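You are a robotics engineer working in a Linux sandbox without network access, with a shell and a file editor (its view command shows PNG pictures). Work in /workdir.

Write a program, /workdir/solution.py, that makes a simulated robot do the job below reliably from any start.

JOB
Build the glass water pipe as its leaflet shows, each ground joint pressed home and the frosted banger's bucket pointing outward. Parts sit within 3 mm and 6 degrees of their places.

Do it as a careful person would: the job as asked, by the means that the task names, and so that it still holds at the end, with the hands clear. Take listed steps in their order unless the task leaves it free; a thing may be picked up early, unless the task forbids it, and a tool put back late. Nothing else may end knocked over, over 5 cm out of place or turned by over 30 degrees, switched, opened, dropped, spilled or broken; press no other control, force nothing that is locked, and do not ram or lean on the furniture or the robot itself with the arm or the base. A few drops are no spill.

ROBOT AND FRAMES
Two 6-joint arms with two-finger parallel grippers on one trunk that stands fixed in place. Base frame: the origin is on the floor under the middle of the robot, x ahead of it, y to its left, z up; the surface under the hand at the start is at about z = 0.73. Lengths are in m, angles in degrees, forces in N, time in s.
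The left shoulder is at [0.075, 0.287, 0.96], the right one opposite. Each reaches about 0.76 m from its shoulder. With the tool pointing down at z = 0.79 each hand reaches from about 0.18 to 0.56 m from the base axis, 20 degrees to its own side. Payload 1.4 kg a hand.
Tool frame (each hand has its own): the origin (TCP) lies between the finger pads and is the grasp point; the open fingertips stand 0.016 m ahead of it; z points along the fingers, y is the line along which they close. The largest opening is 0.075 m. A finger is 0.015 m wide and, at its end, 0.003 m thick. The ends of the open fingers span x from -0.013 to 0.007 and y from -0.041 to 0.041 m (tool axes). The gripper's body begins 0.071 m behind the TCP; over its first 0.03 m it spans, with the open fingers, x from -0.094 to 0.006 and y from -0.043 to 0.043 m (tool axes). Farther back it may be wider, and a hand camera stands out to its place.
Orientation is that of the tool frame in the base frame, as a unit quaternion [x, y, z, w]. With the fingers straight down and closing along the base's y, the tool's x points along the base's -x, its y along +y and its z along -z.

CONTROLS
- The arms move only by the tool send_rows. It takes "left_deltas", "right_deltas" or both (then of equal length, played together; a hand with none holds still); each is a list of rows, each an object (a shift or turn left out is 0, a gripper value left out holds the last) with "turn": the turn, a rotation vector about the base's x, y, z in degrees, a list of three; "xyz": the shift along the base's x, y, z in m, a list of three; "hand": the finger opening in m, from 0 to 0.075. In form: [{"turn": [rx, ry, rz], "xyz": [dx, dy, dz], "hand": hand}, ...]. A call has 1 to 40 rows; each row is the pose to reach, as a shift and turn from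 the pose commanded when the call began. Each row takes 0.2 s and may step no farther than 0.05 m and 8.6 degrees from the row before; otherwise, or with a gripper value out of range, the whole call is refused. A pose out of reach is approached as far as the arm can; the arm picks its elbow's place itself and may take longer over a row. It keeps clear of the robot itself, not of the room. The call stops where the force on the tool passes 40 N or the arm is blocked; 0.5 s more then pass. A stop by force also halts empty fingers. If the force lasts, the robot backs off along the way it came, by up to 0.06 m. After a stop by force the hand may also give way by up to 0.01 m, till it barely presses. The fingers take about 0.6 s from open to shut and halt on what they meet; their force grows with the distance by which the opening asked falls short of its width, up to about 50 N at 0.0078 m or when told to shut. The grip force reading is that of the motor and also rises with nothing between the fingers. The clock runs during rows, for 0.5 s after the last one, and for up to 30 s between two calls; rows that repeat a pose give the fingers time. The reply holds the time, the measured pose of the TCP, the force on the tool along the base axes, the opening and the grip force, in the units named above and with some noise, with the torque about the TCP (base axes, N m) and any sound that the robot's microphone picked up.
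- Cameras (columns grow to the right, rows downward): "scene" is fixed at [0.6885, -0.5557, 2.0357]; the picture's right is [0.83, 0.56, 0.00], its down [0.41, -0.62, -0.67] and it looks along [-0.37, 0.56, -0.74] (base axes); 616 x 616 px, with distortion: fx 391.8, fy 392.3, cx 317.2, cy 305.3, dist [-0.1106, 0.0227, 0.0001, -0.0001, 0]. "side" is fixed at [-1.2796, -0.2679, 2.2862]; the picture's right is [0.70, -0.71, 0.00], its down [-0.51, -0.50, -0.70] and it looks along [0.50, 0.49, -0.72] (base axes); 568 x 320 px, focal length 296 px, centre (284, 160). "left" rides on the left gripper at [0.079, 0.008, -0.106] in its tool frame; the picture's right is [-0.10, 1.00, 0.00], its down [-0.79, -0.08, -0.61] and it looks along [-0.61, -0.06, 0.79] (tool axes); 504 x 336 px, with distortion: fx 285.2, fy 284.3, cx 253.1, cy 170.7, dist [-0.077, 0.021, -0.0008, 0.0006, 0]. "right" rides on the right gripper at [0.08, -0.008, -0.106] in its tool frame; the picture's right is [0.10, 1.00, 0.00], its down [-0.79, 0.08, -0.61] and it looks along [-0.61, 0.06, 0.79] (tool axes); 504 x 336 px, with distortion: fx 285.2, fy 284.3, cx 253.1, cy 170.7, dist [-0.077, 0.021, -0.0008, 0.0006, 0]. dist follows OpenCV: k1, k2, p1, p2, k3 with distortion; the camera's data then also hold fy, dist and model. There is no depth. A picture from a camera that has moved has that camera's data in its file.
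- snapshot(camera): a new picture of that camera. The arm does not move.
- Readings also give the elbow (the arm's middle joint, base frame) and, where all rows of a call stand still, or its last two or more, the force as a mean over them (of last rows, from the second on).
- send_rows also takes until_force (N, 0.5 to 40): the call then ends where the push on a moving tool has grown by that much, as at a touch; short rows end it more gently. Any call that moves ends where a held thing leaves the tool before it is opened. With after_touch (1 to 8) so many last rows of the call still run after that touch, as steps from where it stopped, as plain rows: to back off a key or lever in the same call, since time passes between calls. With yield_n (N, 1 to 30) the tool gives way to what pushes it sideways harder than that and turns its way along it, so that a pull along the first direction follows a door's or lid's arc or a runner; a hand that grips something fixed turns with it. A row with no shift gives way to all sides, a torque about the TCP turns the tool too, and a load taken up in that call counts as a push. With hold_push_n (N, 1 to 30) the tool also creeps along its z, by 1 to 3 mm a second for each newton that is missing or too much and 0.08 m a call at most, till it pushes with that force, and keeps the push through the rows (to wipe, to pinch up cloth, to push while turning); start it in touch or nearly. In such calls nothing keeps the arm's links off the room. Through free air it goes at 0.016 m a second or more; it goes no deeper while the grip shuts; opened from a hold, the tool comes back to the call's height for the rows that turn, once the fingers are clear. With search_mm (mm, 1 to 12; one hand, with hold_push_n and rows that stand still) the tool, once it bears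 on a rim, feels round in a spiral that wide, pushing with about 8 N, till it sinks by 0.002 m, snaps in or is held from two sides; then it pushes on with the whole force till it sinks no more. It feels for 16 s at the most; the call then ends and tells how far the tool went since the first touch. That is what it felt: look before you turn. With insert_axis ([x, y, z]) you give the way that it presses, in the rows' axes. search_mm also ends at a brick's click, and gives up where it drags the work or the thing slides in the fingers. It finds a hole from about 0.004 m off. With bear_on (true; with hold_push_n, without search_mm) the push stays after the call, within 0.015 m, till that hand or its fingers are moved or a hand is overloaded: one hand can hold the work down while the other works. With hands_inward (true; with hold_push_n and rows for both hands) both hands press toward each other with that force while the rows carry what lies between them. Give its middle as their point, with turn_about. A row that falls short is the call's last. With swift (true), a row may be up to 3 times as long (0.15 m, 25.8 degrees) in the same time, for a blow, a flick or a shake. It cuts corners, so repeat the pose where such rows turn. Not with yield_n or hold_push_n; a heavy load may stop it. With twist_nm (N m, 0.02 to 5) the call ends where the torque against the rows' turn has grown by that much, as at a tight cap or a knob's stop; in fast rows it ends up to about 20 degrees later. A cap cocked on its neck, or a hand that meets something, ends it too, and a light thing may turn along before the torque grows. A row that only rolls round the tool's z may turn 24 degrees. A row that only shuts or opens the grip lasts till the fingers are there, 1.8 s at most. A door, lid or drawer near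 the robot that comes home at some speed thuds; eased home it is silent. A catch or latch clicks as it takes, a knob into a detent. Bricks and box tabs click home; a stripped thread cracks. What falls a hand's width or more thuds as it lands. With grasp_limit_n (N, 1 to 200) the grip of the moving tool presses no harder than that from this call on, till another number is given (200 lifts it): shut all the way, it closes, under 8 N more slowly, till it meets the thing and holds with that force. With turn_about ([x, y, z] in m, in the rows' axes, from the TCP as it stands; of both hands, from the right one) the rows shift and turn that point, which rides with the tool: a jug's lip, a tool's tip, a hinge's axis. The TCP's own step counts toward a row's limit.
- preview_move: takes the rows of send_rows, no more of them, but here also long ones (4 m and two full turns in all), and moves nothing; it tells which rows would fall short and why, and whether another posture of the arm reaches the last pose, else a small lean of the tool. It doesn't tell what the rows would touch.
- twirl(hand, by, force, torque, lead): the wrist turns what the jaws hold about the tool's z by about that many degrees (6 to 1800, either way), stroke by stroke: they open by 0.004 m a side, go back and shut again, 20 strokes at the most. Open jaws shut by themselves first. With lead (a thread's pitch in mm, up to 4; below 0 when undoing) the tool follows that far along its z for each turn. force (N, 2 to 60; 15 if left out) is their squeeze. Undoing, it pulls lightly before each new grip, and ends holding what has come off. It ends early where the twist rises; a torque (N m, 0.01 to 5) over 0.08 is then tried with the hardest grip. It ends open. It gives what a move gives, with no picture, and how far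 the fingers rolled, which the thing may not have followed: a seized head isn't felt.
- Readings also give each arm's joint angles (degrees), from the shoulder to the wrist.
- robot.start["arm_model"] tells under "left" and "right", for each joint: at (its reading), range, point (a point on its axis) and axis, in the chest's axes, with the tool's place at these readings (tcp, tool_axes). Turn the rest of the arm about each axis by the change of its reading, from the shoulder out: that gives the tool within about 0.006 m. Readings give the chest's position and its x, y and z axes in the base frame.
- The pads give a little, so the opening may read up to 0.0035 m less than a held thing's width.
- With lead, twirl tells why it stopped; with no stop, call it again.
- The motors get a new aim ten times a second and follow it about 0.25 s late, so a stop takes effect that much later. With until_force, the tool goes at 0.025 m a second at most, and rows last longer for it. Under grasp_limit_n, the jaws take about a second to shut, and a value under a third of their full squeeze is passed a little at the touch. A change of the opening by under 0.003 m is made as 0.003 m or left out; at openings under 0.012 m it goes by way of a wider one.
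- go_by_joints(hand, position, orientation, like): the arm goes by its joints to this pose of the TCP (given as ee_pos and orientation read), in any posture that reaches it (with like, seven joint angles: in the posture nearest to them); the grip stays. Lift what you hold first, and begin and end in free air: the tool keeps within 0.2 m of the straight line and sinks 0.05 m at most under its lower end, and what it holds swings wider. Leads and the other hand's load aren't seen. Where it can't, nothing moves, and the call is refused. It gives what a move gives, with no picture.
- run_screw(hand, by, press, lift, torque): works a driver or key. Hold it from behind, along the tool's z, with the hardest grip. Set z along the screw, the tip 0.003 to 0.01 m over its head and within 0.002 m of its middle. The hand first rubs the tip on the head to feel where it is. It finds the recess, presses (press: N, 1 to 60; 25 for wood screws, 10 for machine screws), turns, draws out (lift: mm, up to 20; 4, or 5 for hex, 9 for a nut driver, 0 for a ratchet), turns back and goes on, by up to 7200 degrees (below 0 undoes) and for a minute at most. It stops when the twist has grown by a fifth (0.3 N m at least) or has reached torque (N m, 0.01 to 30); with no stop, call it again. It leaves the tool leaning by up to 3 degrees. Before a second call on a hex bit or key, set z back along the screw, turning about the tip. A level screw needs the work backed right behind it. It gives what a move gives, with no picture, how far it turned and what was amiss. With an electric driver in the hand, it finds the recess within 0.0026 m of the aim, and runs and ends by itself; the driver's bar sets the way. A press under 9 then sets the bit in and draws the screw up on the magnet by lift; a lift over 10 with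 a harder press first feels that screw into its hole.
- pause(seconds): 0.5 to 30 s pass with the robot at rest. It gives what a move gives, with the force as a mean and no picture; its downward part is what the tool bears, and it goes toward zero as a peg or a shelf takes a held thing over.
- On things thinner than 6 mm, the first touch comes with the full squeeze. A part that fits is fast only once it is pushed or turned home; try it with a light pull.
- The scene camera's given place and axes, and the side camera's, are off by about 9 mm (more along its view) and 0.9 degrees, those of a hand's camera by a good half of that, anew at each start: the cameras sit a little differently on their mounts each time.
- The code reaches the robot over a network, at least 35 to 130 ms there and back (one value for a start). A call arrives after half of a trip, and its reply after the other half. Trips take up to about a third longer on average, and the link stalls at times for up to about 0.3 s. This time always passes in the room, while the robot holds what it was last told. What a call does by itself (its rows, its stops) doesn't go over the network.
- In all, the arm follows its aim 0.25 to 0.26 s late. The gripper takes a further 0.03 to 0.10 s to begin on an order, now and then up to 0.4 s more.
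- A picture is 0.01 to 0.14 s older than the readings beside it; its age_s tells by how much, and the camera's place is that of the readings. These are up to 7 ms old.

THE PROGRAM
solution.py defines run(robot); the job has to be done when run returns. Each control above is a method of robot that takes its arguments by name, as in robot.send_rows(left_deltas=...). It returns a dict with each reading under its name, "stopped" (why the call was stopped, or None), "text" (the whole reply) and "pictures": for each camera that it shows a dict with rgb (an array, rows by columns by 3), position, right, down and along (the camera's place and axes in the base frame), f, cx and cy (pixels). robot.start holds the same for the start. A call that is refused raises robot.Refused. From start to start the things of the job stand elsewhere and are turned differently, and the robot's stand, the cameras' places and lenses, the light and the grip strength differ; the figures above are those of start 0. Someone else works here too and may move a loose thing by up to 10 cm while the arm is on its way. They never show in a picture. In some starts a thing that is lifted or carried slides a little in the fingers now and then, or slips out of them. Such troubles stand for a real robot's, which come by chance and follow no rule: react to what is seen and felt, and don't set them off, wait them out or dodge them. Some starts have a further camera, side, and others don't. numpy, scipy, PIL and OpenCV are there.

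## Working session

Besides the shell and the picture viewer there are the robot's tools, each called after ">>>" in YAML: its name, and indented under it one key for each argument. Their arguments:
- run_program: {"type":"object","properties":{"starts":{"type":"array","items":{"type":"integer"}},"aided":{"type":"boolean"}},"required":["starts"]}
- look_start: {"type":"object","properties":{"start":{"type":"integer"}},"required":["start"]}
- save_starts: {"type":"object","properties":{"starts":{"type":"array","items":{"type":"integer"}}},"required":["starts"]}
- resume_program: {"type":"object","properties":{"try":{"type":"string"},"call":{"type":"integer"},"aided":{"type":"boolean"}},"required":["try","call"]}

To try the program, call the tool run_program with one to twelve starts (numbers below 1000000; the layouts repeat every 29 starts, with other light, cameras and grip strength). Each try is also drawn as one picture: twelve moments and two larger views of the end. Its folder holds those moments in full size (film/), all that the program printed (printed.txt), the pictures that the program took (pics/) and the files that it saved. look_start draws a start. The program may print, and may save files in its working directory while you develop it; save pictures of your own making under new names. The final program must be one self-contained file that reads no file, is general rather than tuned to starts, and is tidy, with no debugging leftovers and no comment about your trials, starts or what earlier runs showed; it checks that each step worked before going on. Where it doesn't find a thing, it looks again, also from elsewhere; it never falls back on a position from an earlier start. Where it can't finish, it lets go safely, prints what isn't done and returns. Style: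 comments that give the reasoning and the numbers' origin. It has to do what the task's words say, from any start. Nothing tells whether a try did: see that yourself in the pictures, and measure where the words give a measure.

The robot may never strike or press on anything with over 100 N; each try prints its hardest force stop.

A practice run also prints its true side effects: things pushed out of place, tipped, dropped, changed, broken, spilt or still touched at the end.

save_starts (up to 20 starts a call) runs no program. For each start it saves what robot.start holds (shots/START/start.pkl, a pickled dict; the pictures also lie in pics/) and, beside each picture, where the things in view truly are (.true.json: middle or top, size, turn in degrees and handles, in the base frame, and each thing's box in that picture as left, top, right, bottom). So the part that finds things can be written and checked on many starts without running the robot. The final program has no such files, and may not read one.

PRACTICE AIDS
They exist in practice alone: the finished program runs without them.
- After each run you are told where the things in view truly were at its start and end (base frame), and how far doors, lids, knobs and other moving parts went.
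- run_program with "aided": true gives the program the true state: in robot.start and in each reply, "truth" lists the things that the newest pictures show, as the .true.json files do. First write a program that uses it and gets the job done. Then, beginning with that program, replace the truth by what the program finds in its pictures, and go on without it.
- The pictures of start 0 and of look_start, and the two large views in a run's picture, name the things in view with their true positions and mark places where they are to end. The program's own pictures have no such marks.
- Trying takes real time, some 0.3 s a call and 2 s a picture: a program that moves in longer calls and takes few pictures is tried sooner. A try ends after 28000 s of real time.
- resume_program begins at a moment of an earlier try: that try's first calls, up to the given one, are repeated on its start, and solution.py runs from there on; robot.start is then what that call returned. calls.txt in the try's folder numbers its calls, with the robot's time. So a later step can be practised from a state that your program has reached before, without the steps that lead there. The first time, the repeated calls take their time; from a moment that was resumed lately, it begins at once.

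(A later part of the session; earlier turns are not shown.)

View /tmp/a.png

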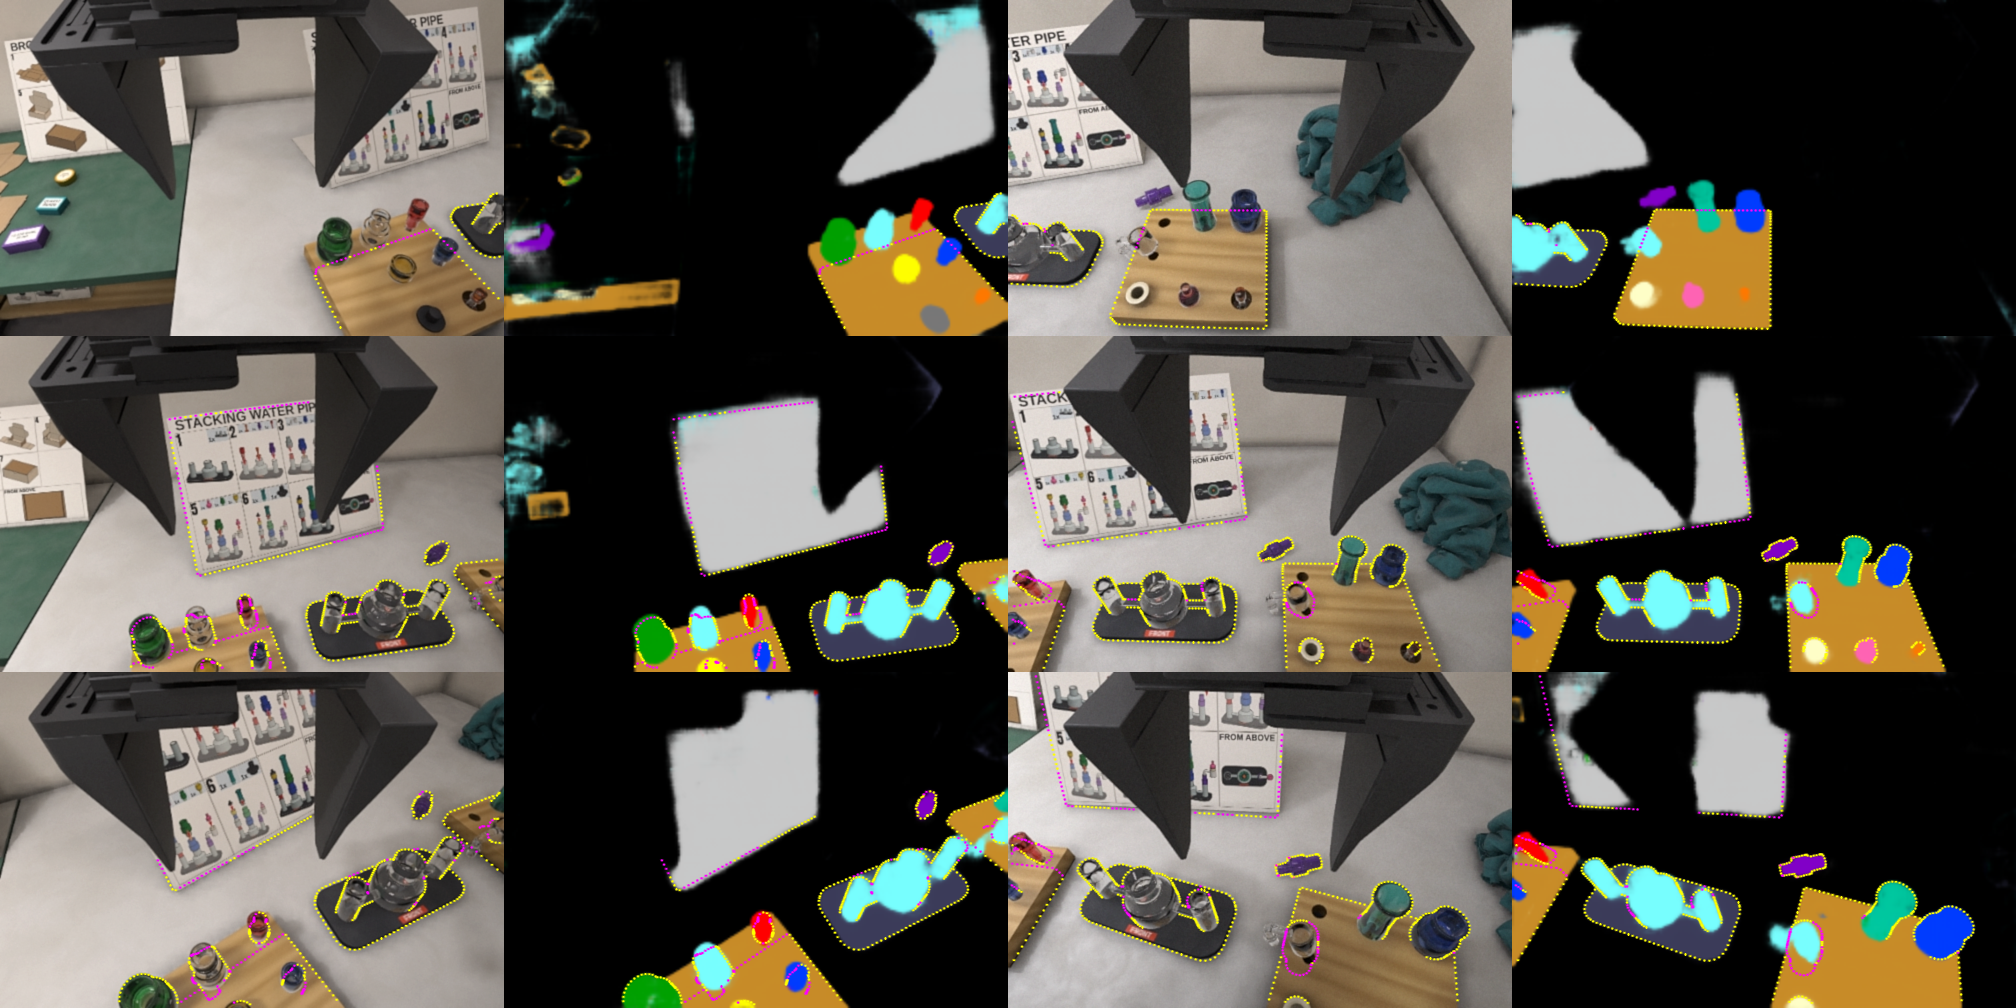

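```bash
cd /workdir && ls -la && ls -la src net data runs | head -100 && wc -l src/*.py && ps aux | grep python | head
```

```text
total 73548
drwxr-xr-x 11 agent agent     4096 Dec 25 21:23 .
drwxr-xr-x 22 root  root      4096 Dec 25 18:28 ..
-rw-r--r--  1 agent agent     2955 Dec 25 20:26 c1.py
-rw-r--r--  1 agent agent     1433 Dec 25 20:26 classic.py
drwxr-xr-x  2 agent agent     4096 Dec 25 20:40 data
-rw-r--r--  1 agent agent     2630 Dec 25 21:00 devload.py
-rw-r--r--  1 agent agent     1939 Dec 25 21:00 devrec.py
-rw-r--r--  1 agent agent      770 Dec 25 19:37 devsetup.py
-rw-r--r--  1 agent agent     3856 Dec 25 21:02 devtask.py
-rw-r--r--  1 agent agent     1761 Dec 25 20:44 devtruth.py
-rw-r--r--  1 agent agent     7034 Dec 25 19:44 e8.py
-rw-r--r--  1 agent agent     1811 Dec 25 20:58 export.py
-rw-r--r--  1 agent agent 56994538 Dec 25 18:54 fing.pkl
drwxr-xr-x  2 agent agent    28672 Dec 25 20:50 lab
-rw-r--r--  1 agent agent     2931 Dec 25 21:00 labels.py
-rw-r--r--  1 agent agent     2449 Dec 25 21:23 loose1.py
-rwxr-xr-x  1 agent agent      185 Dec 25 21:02 mk.sh
-rw-r--r--  1 agent agent      892 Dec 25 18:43 mont.py
drwxr-xr-x  2 agent agent     4096 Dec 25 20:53 net
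drwxr-xr-x  4 agent agent     4096 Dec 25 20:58 old
drwxr-xr-x  2 agent agent     4096 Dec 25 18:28 pics
-rwxr-xr-x  1 agent agent       62 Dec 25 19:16 py
drwxr-xr-x 37 agent agent     4096 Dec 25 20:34 runs
-rw-r--r--  1 agent agent 18068469 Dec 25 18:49 s10.pkl
-rw-r--r--  1 agent agent     1038 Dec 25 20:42 shapecheck.py
drwxr-xr-x 31 agent agent     4096 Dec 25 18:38 shots
-rw-r--r--  1 agent agent      683 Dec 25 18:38 show_truth.py
-rw-r--r--  1 agent agent      309 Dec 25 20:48 showlab.py
-rw-r--r--  1 agent agent    67552 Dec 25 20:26 solution.py
-rw-r--r--  1 agent agent     1960 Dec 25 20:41 solve1.py
drwxr-xr-x  2 agent agent     4096 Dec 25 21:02 src
drwxr-xr-x  3 agent agent     4096 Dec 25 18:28 start0
-rw-r--r--  1 agent agent     1417 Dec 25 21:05 t_d.py
-rw-r--r--  1 agent agent     1343 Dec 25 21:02 t_plan.py
-rw-r--r--  1 agent agent     1618 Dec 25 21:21 t_survey.py
-rw-r--r--  1 agent agent     6374 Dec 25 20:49 train.py
-rw-r--r--  1 agent agent     3624 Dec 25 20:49 unet.py
data:
total 160076
drwxr-xr-x  2 agent agent     4096 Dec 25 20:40 .
drwxr-xr-x 11 agent agent     4096 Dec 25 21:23 ..
-rw-r--r--  1 agent agent 12146281 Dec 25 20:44 014_start1.pkl
-rw-r--r--  1 agent agent 10926033 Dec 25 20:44 014_start5.pkl
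-rw-r--r--  1 agent agent 11376595 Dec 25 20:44 015_start29.pkl
-rw-r--r--  1 agent agent 12555432 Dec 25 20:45 015_start33.pkl
-rw-r--r--  1 agent agent 11595954 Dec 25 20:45 015_start35.pkl
-rw-r--r--  1 agent agent 10390200 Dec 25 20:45 015_start36.pkl
-rw-r--r--  1 agent agent 12032963 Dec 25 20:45 015_start40.pkl
-rw-r--r--  1 agent agent 12562330 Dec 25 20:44 015_start41.pkl
-rw-r--r--  1 agent agent 11562525 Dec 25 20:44 015_start42.pkl
-rw-r--r--  1 agent agent 11101662 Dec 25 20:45 015_start43.pkl
-rw-r--r--  1 agent agent 12055235 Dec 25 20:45 015_start44.pkl
-rw-r--r--  1 agent agent 11094817 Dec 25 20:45 015_start48.pkl
-rw-r--r--  1 agent agent 12770565 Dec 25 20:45 015_start50.pkl
-rw-r--r--  1 agent agent 11712384 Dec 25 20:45 015_start51.pkl

net:
total 876
drwxr-xr-x  2 agent agent   4096 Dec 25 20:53 .
drwxr-xr-x 11 agent agent   4096 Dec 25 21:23 ..
-rw-r--r--  1 agent agent 292001 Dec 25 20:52 t.pkl
-rw-r--r--  1 agent agent 292001 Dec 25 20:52 t.pkl.part
-rw-r--r--  1 agent agent    770 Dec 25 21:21 v0.log
-rw-r--r--  1 agent agent 292001 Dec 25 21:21 v0.pkl.part

runs:
total 148
drwxr-xr-x 37 agent agent 4096 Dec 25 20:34 .
drwxr-xr-x 11 agent agent 4096 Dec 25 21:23 ..
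drwxr-xr-x  3 agent agent 4096 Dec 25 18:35 002_start1
drwxr-xr-x  4 agent agent 4096 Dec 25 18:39 004_start0
drwxr-xr-x  4 agent agent 4096 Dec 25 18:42 005_start10
drwxr-xr-x  4 agent agent 4096 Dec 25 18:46 006_start10
drwxr-xr-x  4 agent agent 4096 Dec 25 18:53 007_start10
drwxr-xr-x  4 agent agent 4096 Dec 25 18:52 007_start2
drwxr-xr-x  4 agent agent 4096 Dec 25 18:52 007_start4
drwxr-xr-x  4 agent agent 4096 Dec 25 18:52 007_start5
drwxr-xr-x  4 agent agent 4096 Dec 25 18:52 007_start6
drwxr-xr-x  4 agent agent 4096 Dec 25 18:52 007_start9
drwxr-xr-x  4 agent agent 4096 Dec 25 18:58 008_start2
drwxr-xr-x  4 agent agent 4096 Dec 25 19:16 009_start10
drwxr-xr-x  4 agent agent 4096 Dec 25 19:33 010_start10
drwxr-xr-x  4 agent agent 4096 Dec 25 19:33 010_start17
drwxr-xr-x  4 agent agent 4096 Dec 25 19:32 010_start27
drwxr-xr-x  4 agent agent 4096 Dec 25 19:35 010_start3
drwxr-xr-x  4 agent agent 4096 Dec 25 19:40 011_start2
drwxr-xr-x  4 agent agent 4096 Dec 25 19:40 011_start31
drwxr-xr-x  4 agent agent 4096 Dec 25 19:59 012_start17
drwxr-xr-x  4 agent agent 4096 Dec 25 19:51 012_start3
drwxr-xr-x  4 agent agent 4096 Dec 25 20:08 013_start2
drwxr-xr-x  4 agent agent 4096 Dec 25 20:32 014_start1
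drwxr-xr-x  4 agent agent 4096 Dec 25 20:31 014_start5
drwxr-xr-x  4 agent agent 4096 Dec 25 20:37 015_start29
drwxr-xr-x  4 agent agent 4096 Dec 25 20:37 015_start33
drwxr-xr-x  4 agent agent 4096 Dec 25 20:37 015_start35
drwxr-xr-x  4 agent agent 4096 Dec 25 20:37 015_start36
drwxr-xr-x  4 agent agent 4096 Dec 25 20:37 015_start40
drwxr-xr-x  4 agent agent 4096 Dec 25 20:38 015_start41
drwxr-xr-x  4 agent agent 4096 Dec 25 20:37 015_start42
drwxr-xr-x  4 agent agent 4096 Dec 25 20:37 015_start43
drwxr-xr-x  4 agent agent 4096 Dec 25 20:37 015_start44
drwxr-xr-x  4 agent agent 4096 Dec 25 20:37 015_start48
drwxr-xr-x  4 agent agent 4096 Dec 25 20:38 015_start50
drwxr-xr-x  4 agent agent 4096 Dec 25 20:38 015_start51

src:
total 200
drwxr-xr-x  2 agent agent  4096 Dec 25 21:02 .
drwxr-xr-x 11 agent agent  4096 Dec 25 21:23 ..
-rw-r--r--  1 agent agent   311 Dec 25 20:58 00_head.py
-rw-r--r--  1 agent agent  3087 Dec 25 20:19 10_math.py
-rw-r--r--  1 agent agent  3915 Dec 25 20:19 20_kin.py
-rw-r--r--  1 agent agent  7159 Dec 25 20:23 30_solids.py
-rw-r--r--  1 agent agent  4482 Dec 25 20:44 40_kit.py
-rw-r--r--  1 agent agent 17445 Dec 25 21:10 50_world.py
-rw-r--r--  1 agent agent  5895 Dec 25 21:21 52_view.py
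-rw-r--r--  1 agent agent 18949 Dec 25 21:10 55_plan.py
-rw-r--r--  1 agent agent  5782 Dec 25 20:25 60_motion.py
-rw-r--r--  1 agent agent 10606 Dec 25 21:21 65_eyes.py
-rw-r--r--  1 agent agent 16481 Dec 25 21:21 70_task.py
-rw-r--r--  1 agent agent 75155 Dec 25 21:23 90_network.py
    13 src/00_head.py
   107 src/10_math.py
    72 src/20_kin.py
   136 src/30_solids.py
    60 src/40_kit.py
   323 src/50_world.py
   114 src/52_view.py
   305 src/55_plan.py
   109 src/60_motion.py
   195 src/65_eyes.py
   334 src/70_task.py
   633 src/90_network.py
  2401 total
agent     4360  0.0  0.0   4320  2660 ?        S    21:23   0:00 grep python
```

```bash
cd /workdir && cat src/00_head.py src/10_math.py src/20_kin.py src/30_solids.py
```

```text
"""Builds the stacking glass water pipe."""
import base64
import copy
import functools
import lzma

import cv2
import numpy as np
from numpy.lib.stride_tricks import sliding_window_view
from scipy.sparse.csgraph import dijkstra
from scipy.spatial import ConvexHull
from scipy.spatial.transform import Rotation

# ----------------------------------------------------------------------------- rigid motions
# A pose is a 4 x 4 matrix. Most helpers also take stacks of them, for the planner's sake.

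UP = np.array([0.0, 0.0, 1.0])
MM = 1e-3
DEG = np.pi / 180


def length(v):
    return np.linalg.norm(v, axis=-1)


def unit(v):
    return v / (length(v)[..., None] + 1e-12)


def skew(v):
    return np.array([[0, -v[2], v[1]], [v[2], 0, -v[0]], [-v[1], v[0], 0]])


def turn(rotvec):
    """Rotation matrix of a rotation vector in radians."""
    rotvec = np.array(rotvec, float)
    return Rotation.from_rotvec(rotvec.reshape(-1, 3)).as_matrix().reshape(rotvec.shape + (3,))


def rotvec_of(matrix):
    return Rotation.from_matrix(matrix).as_rotvec()


def frame(place=(0, 0, 0), axes=np.eye(3)):
    pose = np.zeros(np.broadcast_shapes(np.shape(place)[:-1], np.shape(axes)[:-2]) + (4, 4))
    pose[..., :3, :3], pose[..., :3, 3], pose[..., 3, 3] = axes, place, 1
    return pose


def upright(place, yaw=0.0):
    return frame(place, turn(np.multiply.outer(yaw, UP)))


def shifted(pose, by):
    return frame(pose[..., :3, 3] + by, pose[..., :3, :3])


def inverse(pose):
    back = pose[..., :3, :3].swapaxes(-1, -2)
    return frame(-(back @ pose[..., :3, 3:])[..., 0], back)


def carry(pose, points):
    """Points given in a pose's frame, seen from outside it."""
    moved = np.asarray(points) @ pose[..., :3, :3].swapaxes(-1, -2)
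    return moved + (pose[:, None, :3, 3] if pose.ndim == moved.ndim == 3 else pose[..., :3, 3])


def nudge(step):
    """The small motion with this shift and rotation vector."""
    return frame(step[:3], turn(step[3:]))


def adjoint(pose):
    """Maps a small motion in a frame's own axes to the same motion about the world's origin."""
    out = np.zeros((6, 6))
    out[:3, :3] = out[3:, 3:] = pose[:3, :3]
    out[:3, 3:] = skew(pose[:3, 3]) @ pose[:3, :3]
    return out


def between(a, b):
    """Shift and rotation vector, in the world's axes, that lead from pose a to pose b."""
    return (b - a)[:3, 3], rotvec_of(b[:3, :3] @ a[:3, :3].T)


def moved_by(pose, shift, rotvec):
    return frame(pose[:3, 3] + shift, turn(rotvec) @ pose[:3, :3])


def angle_between(a, b):
    return np.arccos(np.clip((unit(a) * unit(b)).sum(-1), -1, 1))


def swing(a, b):
    """The shortest rotation that takes direction a to direction b."""
    axis = np.cross(a, b)
    if length(axis) < 1e-9:
        axis = np.cross(a, [0.36, 0.48, 0.8]) * 1e-9
    return turn(unit(axis * 1e6) * np.arctan2(length(axis), a @ b))


def heading(v):
    return np.arctan2(v[..., 1], v[..., 0])


def wrapped(angle):
    return (angle + np.pi) % (2 * np.pi) - np.pi


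def tool_axes(yaw, pitch):
    """Fingers closing level, pointing along this heading, pitched this far forward of straight down."""
    return turn(np.multiply.outer(yaw, UP)) @ turn(np.multiply.outer(np.pi - pitch, (0, 1, 0)))


def combinations(*choices):
    """Every combination of these values, one flat array for each."""
    return [values.ravel() for values in np.meshgrid(*choices, indexing="ij")]


# ----------------------------------------------------------------------------- the arms
# Joint ranges and link lengths are those of robot.start["arm_model"], turned back to zero angles.
# side is 1 for the left arm and -1 for the right one, its mirror image.

JOINT_LOW = np.array([-148, -88, 2, -88, 2, -118]) * DEG
JOINT_HIGH = np.array([173, 118, 175, 88, 178, 118]) * DEG
ELBOW_STRAIGHT = np.arctan2(0.06, 0.245)
UPPER_ARM, FOREARM, WRIST_LINK, TOOL_LENGTH, TOOL_OFFSET = 0.264, np.hypot(0.06, 0.245), 0.074, 0.1663, 0.044
SHOULDER = {side: np.array([0.06, 0.3 * side, 0.96]) for side in (1, -1)}


def arm_plane(yaw):
    """The level directions along and across the upright plane in which the arm folds."""
    c, s = np.cos(yaw), np.sin(yaw)
    return np.stack([c, s, 0 * c], -1), np.stack([-s, c, 0 * c], -1)


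def leaning(angle, first, second):
    return np.cos(angle)[..., None] * first + np.sin(angle)[..., None] * second


def forward(side, q):
    """Tool pose, and a point on each joint's axis with its direction."""
    q1, q2, q3, q4, q5, q6 = np.moveaxis(q, -1, 0)
    out, across = arm_plane(-side * q1)
    link, hinge = leaning(q2 + q3 + q4, UP, out), leaning(q2 + q3 + q4, out, -UP)
    z = leaning(q5, -side * across, link)
    x = leaning(-side * q6, hinge, np.cross(z, hinge))
    shoulder = SHOULDER[side] + 0.02 * out
    elbow = shoulder + UPPER_ARM * leaning(q2, UP, out)
    fourth = elbow + FOREARM * leaning(q2 + q3 - ELBOW_STRAIGHT, UP, out)
    wrist = fourth + WRIST_LINK * link
    tool = frame(wrist + TOOL_OFFSET * x + TOOL_LENGTH * z, np.stack([x, np.cross(z, x), z], -1))
    points = np.stack([shoulder - 0.02 * out, shoulder, elbow, fourth, wrist, wrist + 0.035 * z], -2)
    return tool, points, np.stack([0 * out - side * UP, across, across, across, -side * hinge, -side * z], -2)


def joints_for(side, pose):
    """Joint angles, elbow up, for a tool pose; out of reach the elbow comes out overstretched."""
    x, z = pose[..., :3, 0], pose[..., :3, 2]
    wrist = pose[..., :3, 3] - TOOL_OFFSET * x - TOOL_LENGTH * z - SHOULDER[side]
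    out, across = arm_plane(heading(wrist))
    lean = np.arctan2((z * out).sum(-1), z[..., 2]) % (2 * np.pi)
    reach = (wrist * out).sum(-1) - WRIST_LINK * np.sin(lean) - 0.02
    rise = wrist[..., 2] - WRIST_LINK * np.cos(lean)
    cosine = (reach ** 2 + rise ** 2 - UPPER_ARM ** 2 - FOREARM ** 2) / (2 * UPPER_ARM * FOREARM)
    bend = np.where(cosine <= 1, np.arccos(np.clip(cosine, -1, 1)), 1 - cosine)
    q2 = np.arctan2(reach, rise) - np.arctan2(FOREARM * np.sin(bend), UPPER_ARM + FOREARM * np.cos(bend))
    q3 = bend + ELBOW_STRAIGHT
    hinge = leaning(lean, out, -UP)
    roll = np.arctan2((x * np.cross(z, hinge)).sum(-1), (x * hinge).sum(-1))
    return np.stack([-side * heading(wrist), q2, q3, lean - q2 - q3, angle_between(z, -side * across), -side * roll], -1)


def joint_margin(q):
    """How far, as an angle, the nearest joint is from its stop. The elbow counts half from straight,
    where a few degrees give next to no further reach, and stops short of folding onto the trunk.
    The fifth joint keeps away from its ends, where the fourth and sixth line up."""
    elbow, fifth = q[..., 2], q[..., 4]
    return np.minimum.reduce([np.minimum(q - JOINT_LOW, JOINT_HIGH - q).min(-1), 150 * DEG - elbow,
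                              (elbow - ELBOW_STRAIGHT) / 2 - 5 * DEG, 75 * DEG - abs(fifth - 90 * DEG)])


def gravity_torques(tool, points, axes):
    """Rough torque of the arm's own weight on each joint; only its course over the postures matters."""
    middles = [(points[1] + points[2]) / 2, (points[2] + points[3]) / 2, points[4], points[5],
               carry(tool, (-0.04, 0, -0.1))]
    masses = np.array([1.3, 1.0, 0.45, 0.4, 0.7])
    moments = [masses[max(j - 1, 0):] @ (middles[max(j - 1, 0):] - points[j]) for j in range(6)]
    return 9.81 * (np.cross(moments, -UP) * axes).sum(1)


# ----------------------------------------------------------------------------- solids
# Each solid can give its outline as seen from a place, the distance along rays to it and the
# clearance of points from it. All three work in the solid's own frame.

class Lathe:
    """Solid of revolution about z, from (height, radius) pairs in mm."""

    def __init__(self, look, profile, pose=None):
        self.look, self.pose = look, frame() if pose is None else pose
        self.z, self.r = (np.array(profile, float) * MM).T
        sloped = np.flatnonzero(np.diff(self.z) > 1e-6)
        self.z0, self.z1, self.r0 = self.z[sloped], self.z[sloped + 1], self.r[sloped]
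        self.slope = (self.r[sloped + 1] - self.r0) / (self.z1 - self.z0)
        self.middle = UP * (self.z[0] + self.z[-1]) / 2
        self.radius = np.hypot(self.z - self.middle[2], self.r).max()

    def skin(self):
        """Rings of points over the surface, some 10 mm apart, one of each ring on the x axis."""
        way = np.r_[0, np.cumsum(np.hypot(np.diff(self.z), np.diff(self.r)))]
        stops = np.unique(np.concatenate([np.linspace(a, b, 2 + int((b - a) / 0.012)) for a, b in zip(way, way[1:])]))
        stops, angles = combinations(stops, np.arange(8) * np.pi / 4)
        r = np.interp(stops, way, self.r)
        return np.c_[r * np.cos(angles), r * np.sin(angles), np.interp(stops, way, self.z)]

    def outline(self, eye, spacing):
        """Points that may lie on the outline, with the outline's direction and an outward direction."""
        cosine = (self.r0 + self.slope * (eye[2] - self.z0)) / max(np.hypot(*eye[:2]), 1e-9)
        rows = []
        for z0, z1, r0, slope, c in zip(self.z0, self.z1, self.r0, self.slope, cosine):
            count = int(round(np.hypot(1, slope) * (z1 - z0) / spacing))
            for sign in (-1, 1) if abs(c) < 1 and count else ():
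                dz = (np.arange(count) + 0.5) / count * (z1 - z0)
                rows.append(np.broadcast_arrays(z0 + dz, r0 + slope * dz, heading(eye) + sign * np.arccos(c), slope, 0))
        for z, r in zip(self.z, self.r):
            count = max(int(2 * np.pi * r / spacing), 6)
            rows.append(np.broadcast_arrays(z, r, (np.arange(count) + 0.5) * 2 * np.pi / count, 0, 1))
        z, r, angle, slope, is_rim = np.concatenate(rows, 1)
        c, s = np.cos(angle), np.sin(angle)
        along = np.where(is_rim[:, None] > 0, np.c_[-s, c, 0 * c], np.c_[slope * c, slope * s, 1 + 0 * c])
        points = np.c_[r * c, r * s, z]
        # A rim seen edge on has no outside of its own, so outward also means away from the middle.
        return points, along, np.c_[c, s, is_rim * np.sign(z - self.middle[2]) * 0.02]

    def hit(self, eye, rays):
        dz = np.where(abs(rays[:, 2:]) < 1e-9, 1e-9, rays[:, 2:])
        ta, tb = (self.z0 - eye[2]) / dz, (self.z1 - eye[2]) / dz
        enter, leave = np.minimum(ta, tb), np.maximum(ta, tb)
        r_eye, r_rate = self.r0 + self.slope * (eye[2] - self.z0), self.slope * dz
        a = (rays[:, :2] ** 2).sum(1)[:, None] - r_rate ** 2
        b = (rays[:, :2] @ eye[:2])[:, None] - r_eye * r_rate
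        c = eye[:2] @ eye[:2] - r_eye ** 2
        square = b * b - a * c
        wall = (-b - np.sqrt(np.maximum(square, 0))) / np.where(abs(a) < 1e-12, 1e-12, a)
        t = np.where((a * enter + 2 * b) * enter + c < 0, enter,
                     np.where((square > 0) & (wall > enter) & (wall < leave), wall, np.inf))
        return np.where(t > 0, t, np.inf).min(1)

    def clearance(self, points):
        z = points[:, 2:]
        nearest = np.clip(z, self.z0, self.z1)
        beside = np.hypot(points[:, :1], points[:, 1:2]) - self.r0 - self.slope * (nearest - self.z0)
        return np.where(z == nearest, beside, np.hypot(np.maximum(beside, 0), z - nearest)).min(1)


class Block:
    """Convex hull of corner points in mm."""

    def __init__(self, look, corners, pose=None):
        self.look, self.pose = look, frame() if pose is None else pose
        self.corners = np.array(corners, float) * MM
        hull = ConvexHull(self.corners)
        self.planes = np.unique(hull.equations.round(7), axis=0)
        self.middle = (self.corners.min(0) + self.corners.max(0)) / 2
        self.radius = length(self.corners - self.middle).max()
        edges = [(np.delete(hull.simplices[f], k), hull.equations[[f, g]]) for f in range(hull.nsimplex)
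                 for k, g in enumerate(hull.neighbors[f]) if f < g]
        self.ends = self.corners[np.array([edge[0] for edge in edges])]
        self.faces = np.array([edge[1] for edge in edges])

    def skin(self):
        return self.corners

    def outline(self, eye, spacing):
        facing = self.faces @ np.append(eye, 1) > 0
        edges = np.flatnonzero(facing[:, 0] != facing[:, 1])
        along = self.ends[edges, 1] - self.ends[edges, 0]
        counts = np.ceil(length(along) / spacing).astype(int)
        which = np.repeat(np.arange(len(edges)), counts)
        share = (np.arange(len(which)) - (np.cumsum(counts) - counts)[which] + 0.5) / counts[which]
        points = self.ends[edges[which], 0] + share[:, None] * along[which]
        return points, unit(along[which]), self.faces[edges[which], :, :3].sum(1)

    def hit(self, eye, rays):
        rate = rays @ self.planes[:, :3].T
        t = -(self.planes @ np.append(eye, 1)) / np.where(abs(rate) < 1e-12, 1e-12, rate)
        enter, leave = np.where(rate < 0, t, -np.inf).max(1), np.where(rate >= 0, t, np.inf).min(1)
        return np.where((enter < leave) & (enter > 0), enter, np.inf)

    def clearance(self, points):
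        return (points @ self.planes[:, :3].T + self.planes[:, 3]).max(1)


def box(look, xs, ys, zs):
    return Block(look, [(x, y, z) for x in xs for y in ys for z in zs])


def rod(look, start, end, radius):
    start, end = np.array(start, float), np.array(end, float)
    return Lathe(look, [(0, radius), (length(end - start), radius)], frame(start * MM, swing(UP, unit(end - start))))


def first_hit(solids, pose, eye, rays):
    """Distance along each unit ray from eye to these solids, which stand at pose."""
    nearest = np.full(len(rays), np.inf)
    for solid in solids:
        back = inverse(pose @ solid.pose)
        origin, local = carry(back, eye), rays @ back[:3, :3].T
        toward = solid.middle - origin
        near = np.flatnonzero(toward @ toward - np.maximum(local @ toward, 0) ** 2 < solid.radius ** 2)
        if len(near):
            nearest[near] = np.minimum(nearest[near], solid.hit(origin, local[near]))
    return nearest


def clearance_from(solids, pose, points, enough=0.08):
    """Distance of each point from these solids, which stand at pose, not counted beyond enough."""
    nearest, squares = np.full(len(points), enough), np.einsum("ij,ij->i", points, points)
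    for solid in solids:
        place = pose @ solid.pose
        middle = carry(place, solid.middle)
        near = np.flatnonzero(squares - points @ (2 * middle) < (solid.radius + enough) ** 2 - middle @ middle)
        if len(near):
            nearest[near] = np.minimum(nearest[near], solid.clearance(carry(inverse(place), points[near])))
    return nearest
```

```bash
cd /workdir && cat src/40_kit.py
```

```text
# ----------------------------------------------------------------------------- the kit

TABLE_Z = 0.73
BENCH_HALF_WIDTH = 0.66
(OTHER, PAPER, BAMBOO, PLATE, CLEAR, RED, BLUE, GREEN, TEAL, PURPLE, AMBER, YELLOW, PINK, BLACK, IVORY) = range(15)
RACK_TOP = 29 * MM
RACK = [box(BAMBOO, (-90, 90), (-100, 100), (4, 29))]
LEAFLET = [Block(PAPER, [(x, side * y, z) for x, y, z in ((-96, 210, 0), (38, 210, 265), (96, 150, 0)) for side in (-1, 1)])]
BASE = [Block(PLATE, [(sx * (23 + 25 * np.cos(a)), sy * (85 + 25 * np.sin(a)), z) for sx in (-1, 1) for sy in (-1, 1)
                      for a in np.linspace(0, np.pi / 2, 7) for z in (0, 10.7)]),
        Lathe(CLEAR, [(11, 34), (44, 34), (54, 26), (58, 18.5), (85, 18.5)]),
        Lathe(CLEAR, [(11, 13.3), (78, 13.3)], frame((0, 0.08, 0))),
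        Lathe(CLEAR, [(11, 13.3), (78, 13.3)], frame((0, -0.08, 0))),
        rod(CLEAR, (0, 33, 26), (0, 67, 26), 6), rod(CLEAR, (0, -33, 26), (0, -67, 26), 6)]
CHAMBER = [(0, 13.1), (21, 14.1), (21, 19.5), (29, 24), (52, 24), (55, 18.5), (81, 18.5)]
DIFFUSER = [(0, 12.8), (3.5, 12.8), (3.5, 4), (30, 4), (30, 6), (47, 6)]
SHAPES = {
    "long downstem": [Lathe(RED, [(0, 6.1), (35, 6.1), (35, 8.1), (56, 9.1), (56, 11.7), (81, 11.7)])],
    "small ash catcher": [Lathe(CLEAR, [(0, 6.2), (21, 7.1), (21, 19), (55, 19), (55, 12.5), (79, 12.5)])],
    "short downstem": [Lathe(BLUE, [(0, 6.1), (19, 6.1), (19, 8.1), (40, 9.1), (40, 11.7), (65, 11.7)])],
    "round bowl": [Lathe(YELLOW, [(0, 6.2), (21, 7.1), (21, 11.3), (31, 16), (49, 16)])],
    "bowl lid": [Lathe(BLACK, [(0, 10), (8, 10), (8, 16), (12, 16), (12, 6.7), (27, 6.7)])],
    "first diffuser": [Lathe(AMBER, DIFFUSER)],
    "second diffuser": [Lathe(AMBER, DIFFUSER)],
    "blue chamber": [Lathe(BLUE, CHAMBER)],
    "green chamber": [Lathe(GREEN, CHAMBER)],
    "straight mouthpiece": [Lathe(TEAL, [(0, 13.1), (21, 14.1), (21, 18.8), (42, 15.8), (84, 15), (93, 20), (99, 20)])],
    "reclaim catcher": [Lathe(PURPLE, [(0, 8.1), (21, 9.1), (21, 15), (43, 15), (43, 11), (67, 11)])],
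    "frosted banger": [Lathe(CLEAR, [(0, 6.2), (21, 7.1), (21, 9.8), (24, 9.8), (24, 5), (34, 5)]),
                       rod(CLEAR, (0, 0, 34), (0, -3, 41), 5), rod(CLEAR, (0, -3, 41), (0, -10, 44), 5),
                       rod(CLEAR, (0, -10, 44), (0, -30, 44), 5),
                       Lathe(CLEAR, [(22, 15), (55, 15)], frame((0, -0.044, 0)))],
    "banger liner": [Lathe(IVORY, [(0, 10.8), (25, 10.8), (25, 15), (37, 15)])],
    "bubble cap": [Lathe(PINK, [(0, 7), (8, 7), (8, 13.5), (17, 13.5), (22, 10.5), (26, 6), (40, 6)])],
}
# rack (1 left, -1 right), row, column, height of the foot
SLOTS = {"long downstem": (1, 1, -1, 4), "small ash catcher": (1, 1, 0, 8), "green chamber": (1, 1, 1, 8),
         "short downstem": (1, 0, -1, 4), "round bowl": (1, 0, 0, 8), "first diffuser": (1, -1, -1, 4),
         "bowl lid": (1, -1, 0, 21), "reclaim catcher": (-1, 1, 1, 8), "straight mouthpiece": (-1, 1, 0, 8),
         "blue chamber": (-1, 1, -1, 8), "frosted banger": (-1, 0, 1, 8), "banger liner": (-1, -1, 1, 4),
         "bubble cap": (-1, -1, 0, 21), "second diffuser": (-1, -1, -1, 4)}
# the part that takes it, where its foot then is in that part's frame, how deep it is in the socket
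SEATS = {"first diffuser": ("base", (0, 0, 57), 28), "reclaim catcher": ("base", (0, -80, 57), 21),
         "long downstem": ("base", (0, 80, 22.5), 56), "blue chamber": ("base", (0, 0, 64), 21),
         "frosted banger": ("reclaim catcher", (0, 0, 46), 21), "small ash catcher": ("long downstem", (0, 0, 60), 21),
         "second diffuser": ("blue chamber", (0, 0, 53), 28), "banger liner": ("frosted banger", (0, -44, 29), 25),
         "short downstem": ("small ash catcher", (0, 0, 40), 40), "green chamber": ("blue chamber", (0, 0, 60), 21),
         "bubble cap": ("banger liner", (0, 0, 29), 8), "round bowl": ("short downstem", (0, 0, 44), 21),
         "bowl lid": ("round bowl", (0, 0, 41), 8), "straight mouthpiece": ("green chamber", (0, 0, 60.5), 21)}
# The leaflet's steps 2 to 6. Within a step the order is free; this one leaves the hand most room.
STEPS = [list(SEATS)[first:first + 3] for first in range(0, len(SEATS), 3)]
# These lie loose in their sockets; all other joints are ground cones that snap home.
DROP_IN = {"first diffuser", "second diffuser", "banger liner", "bubble cap", "bowl lid"}


def slot_pose(name):
    _, row, column, foot = SLOTS[name]
    return frame((0.062 * row, 0.068 * column, foot * MM))
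```

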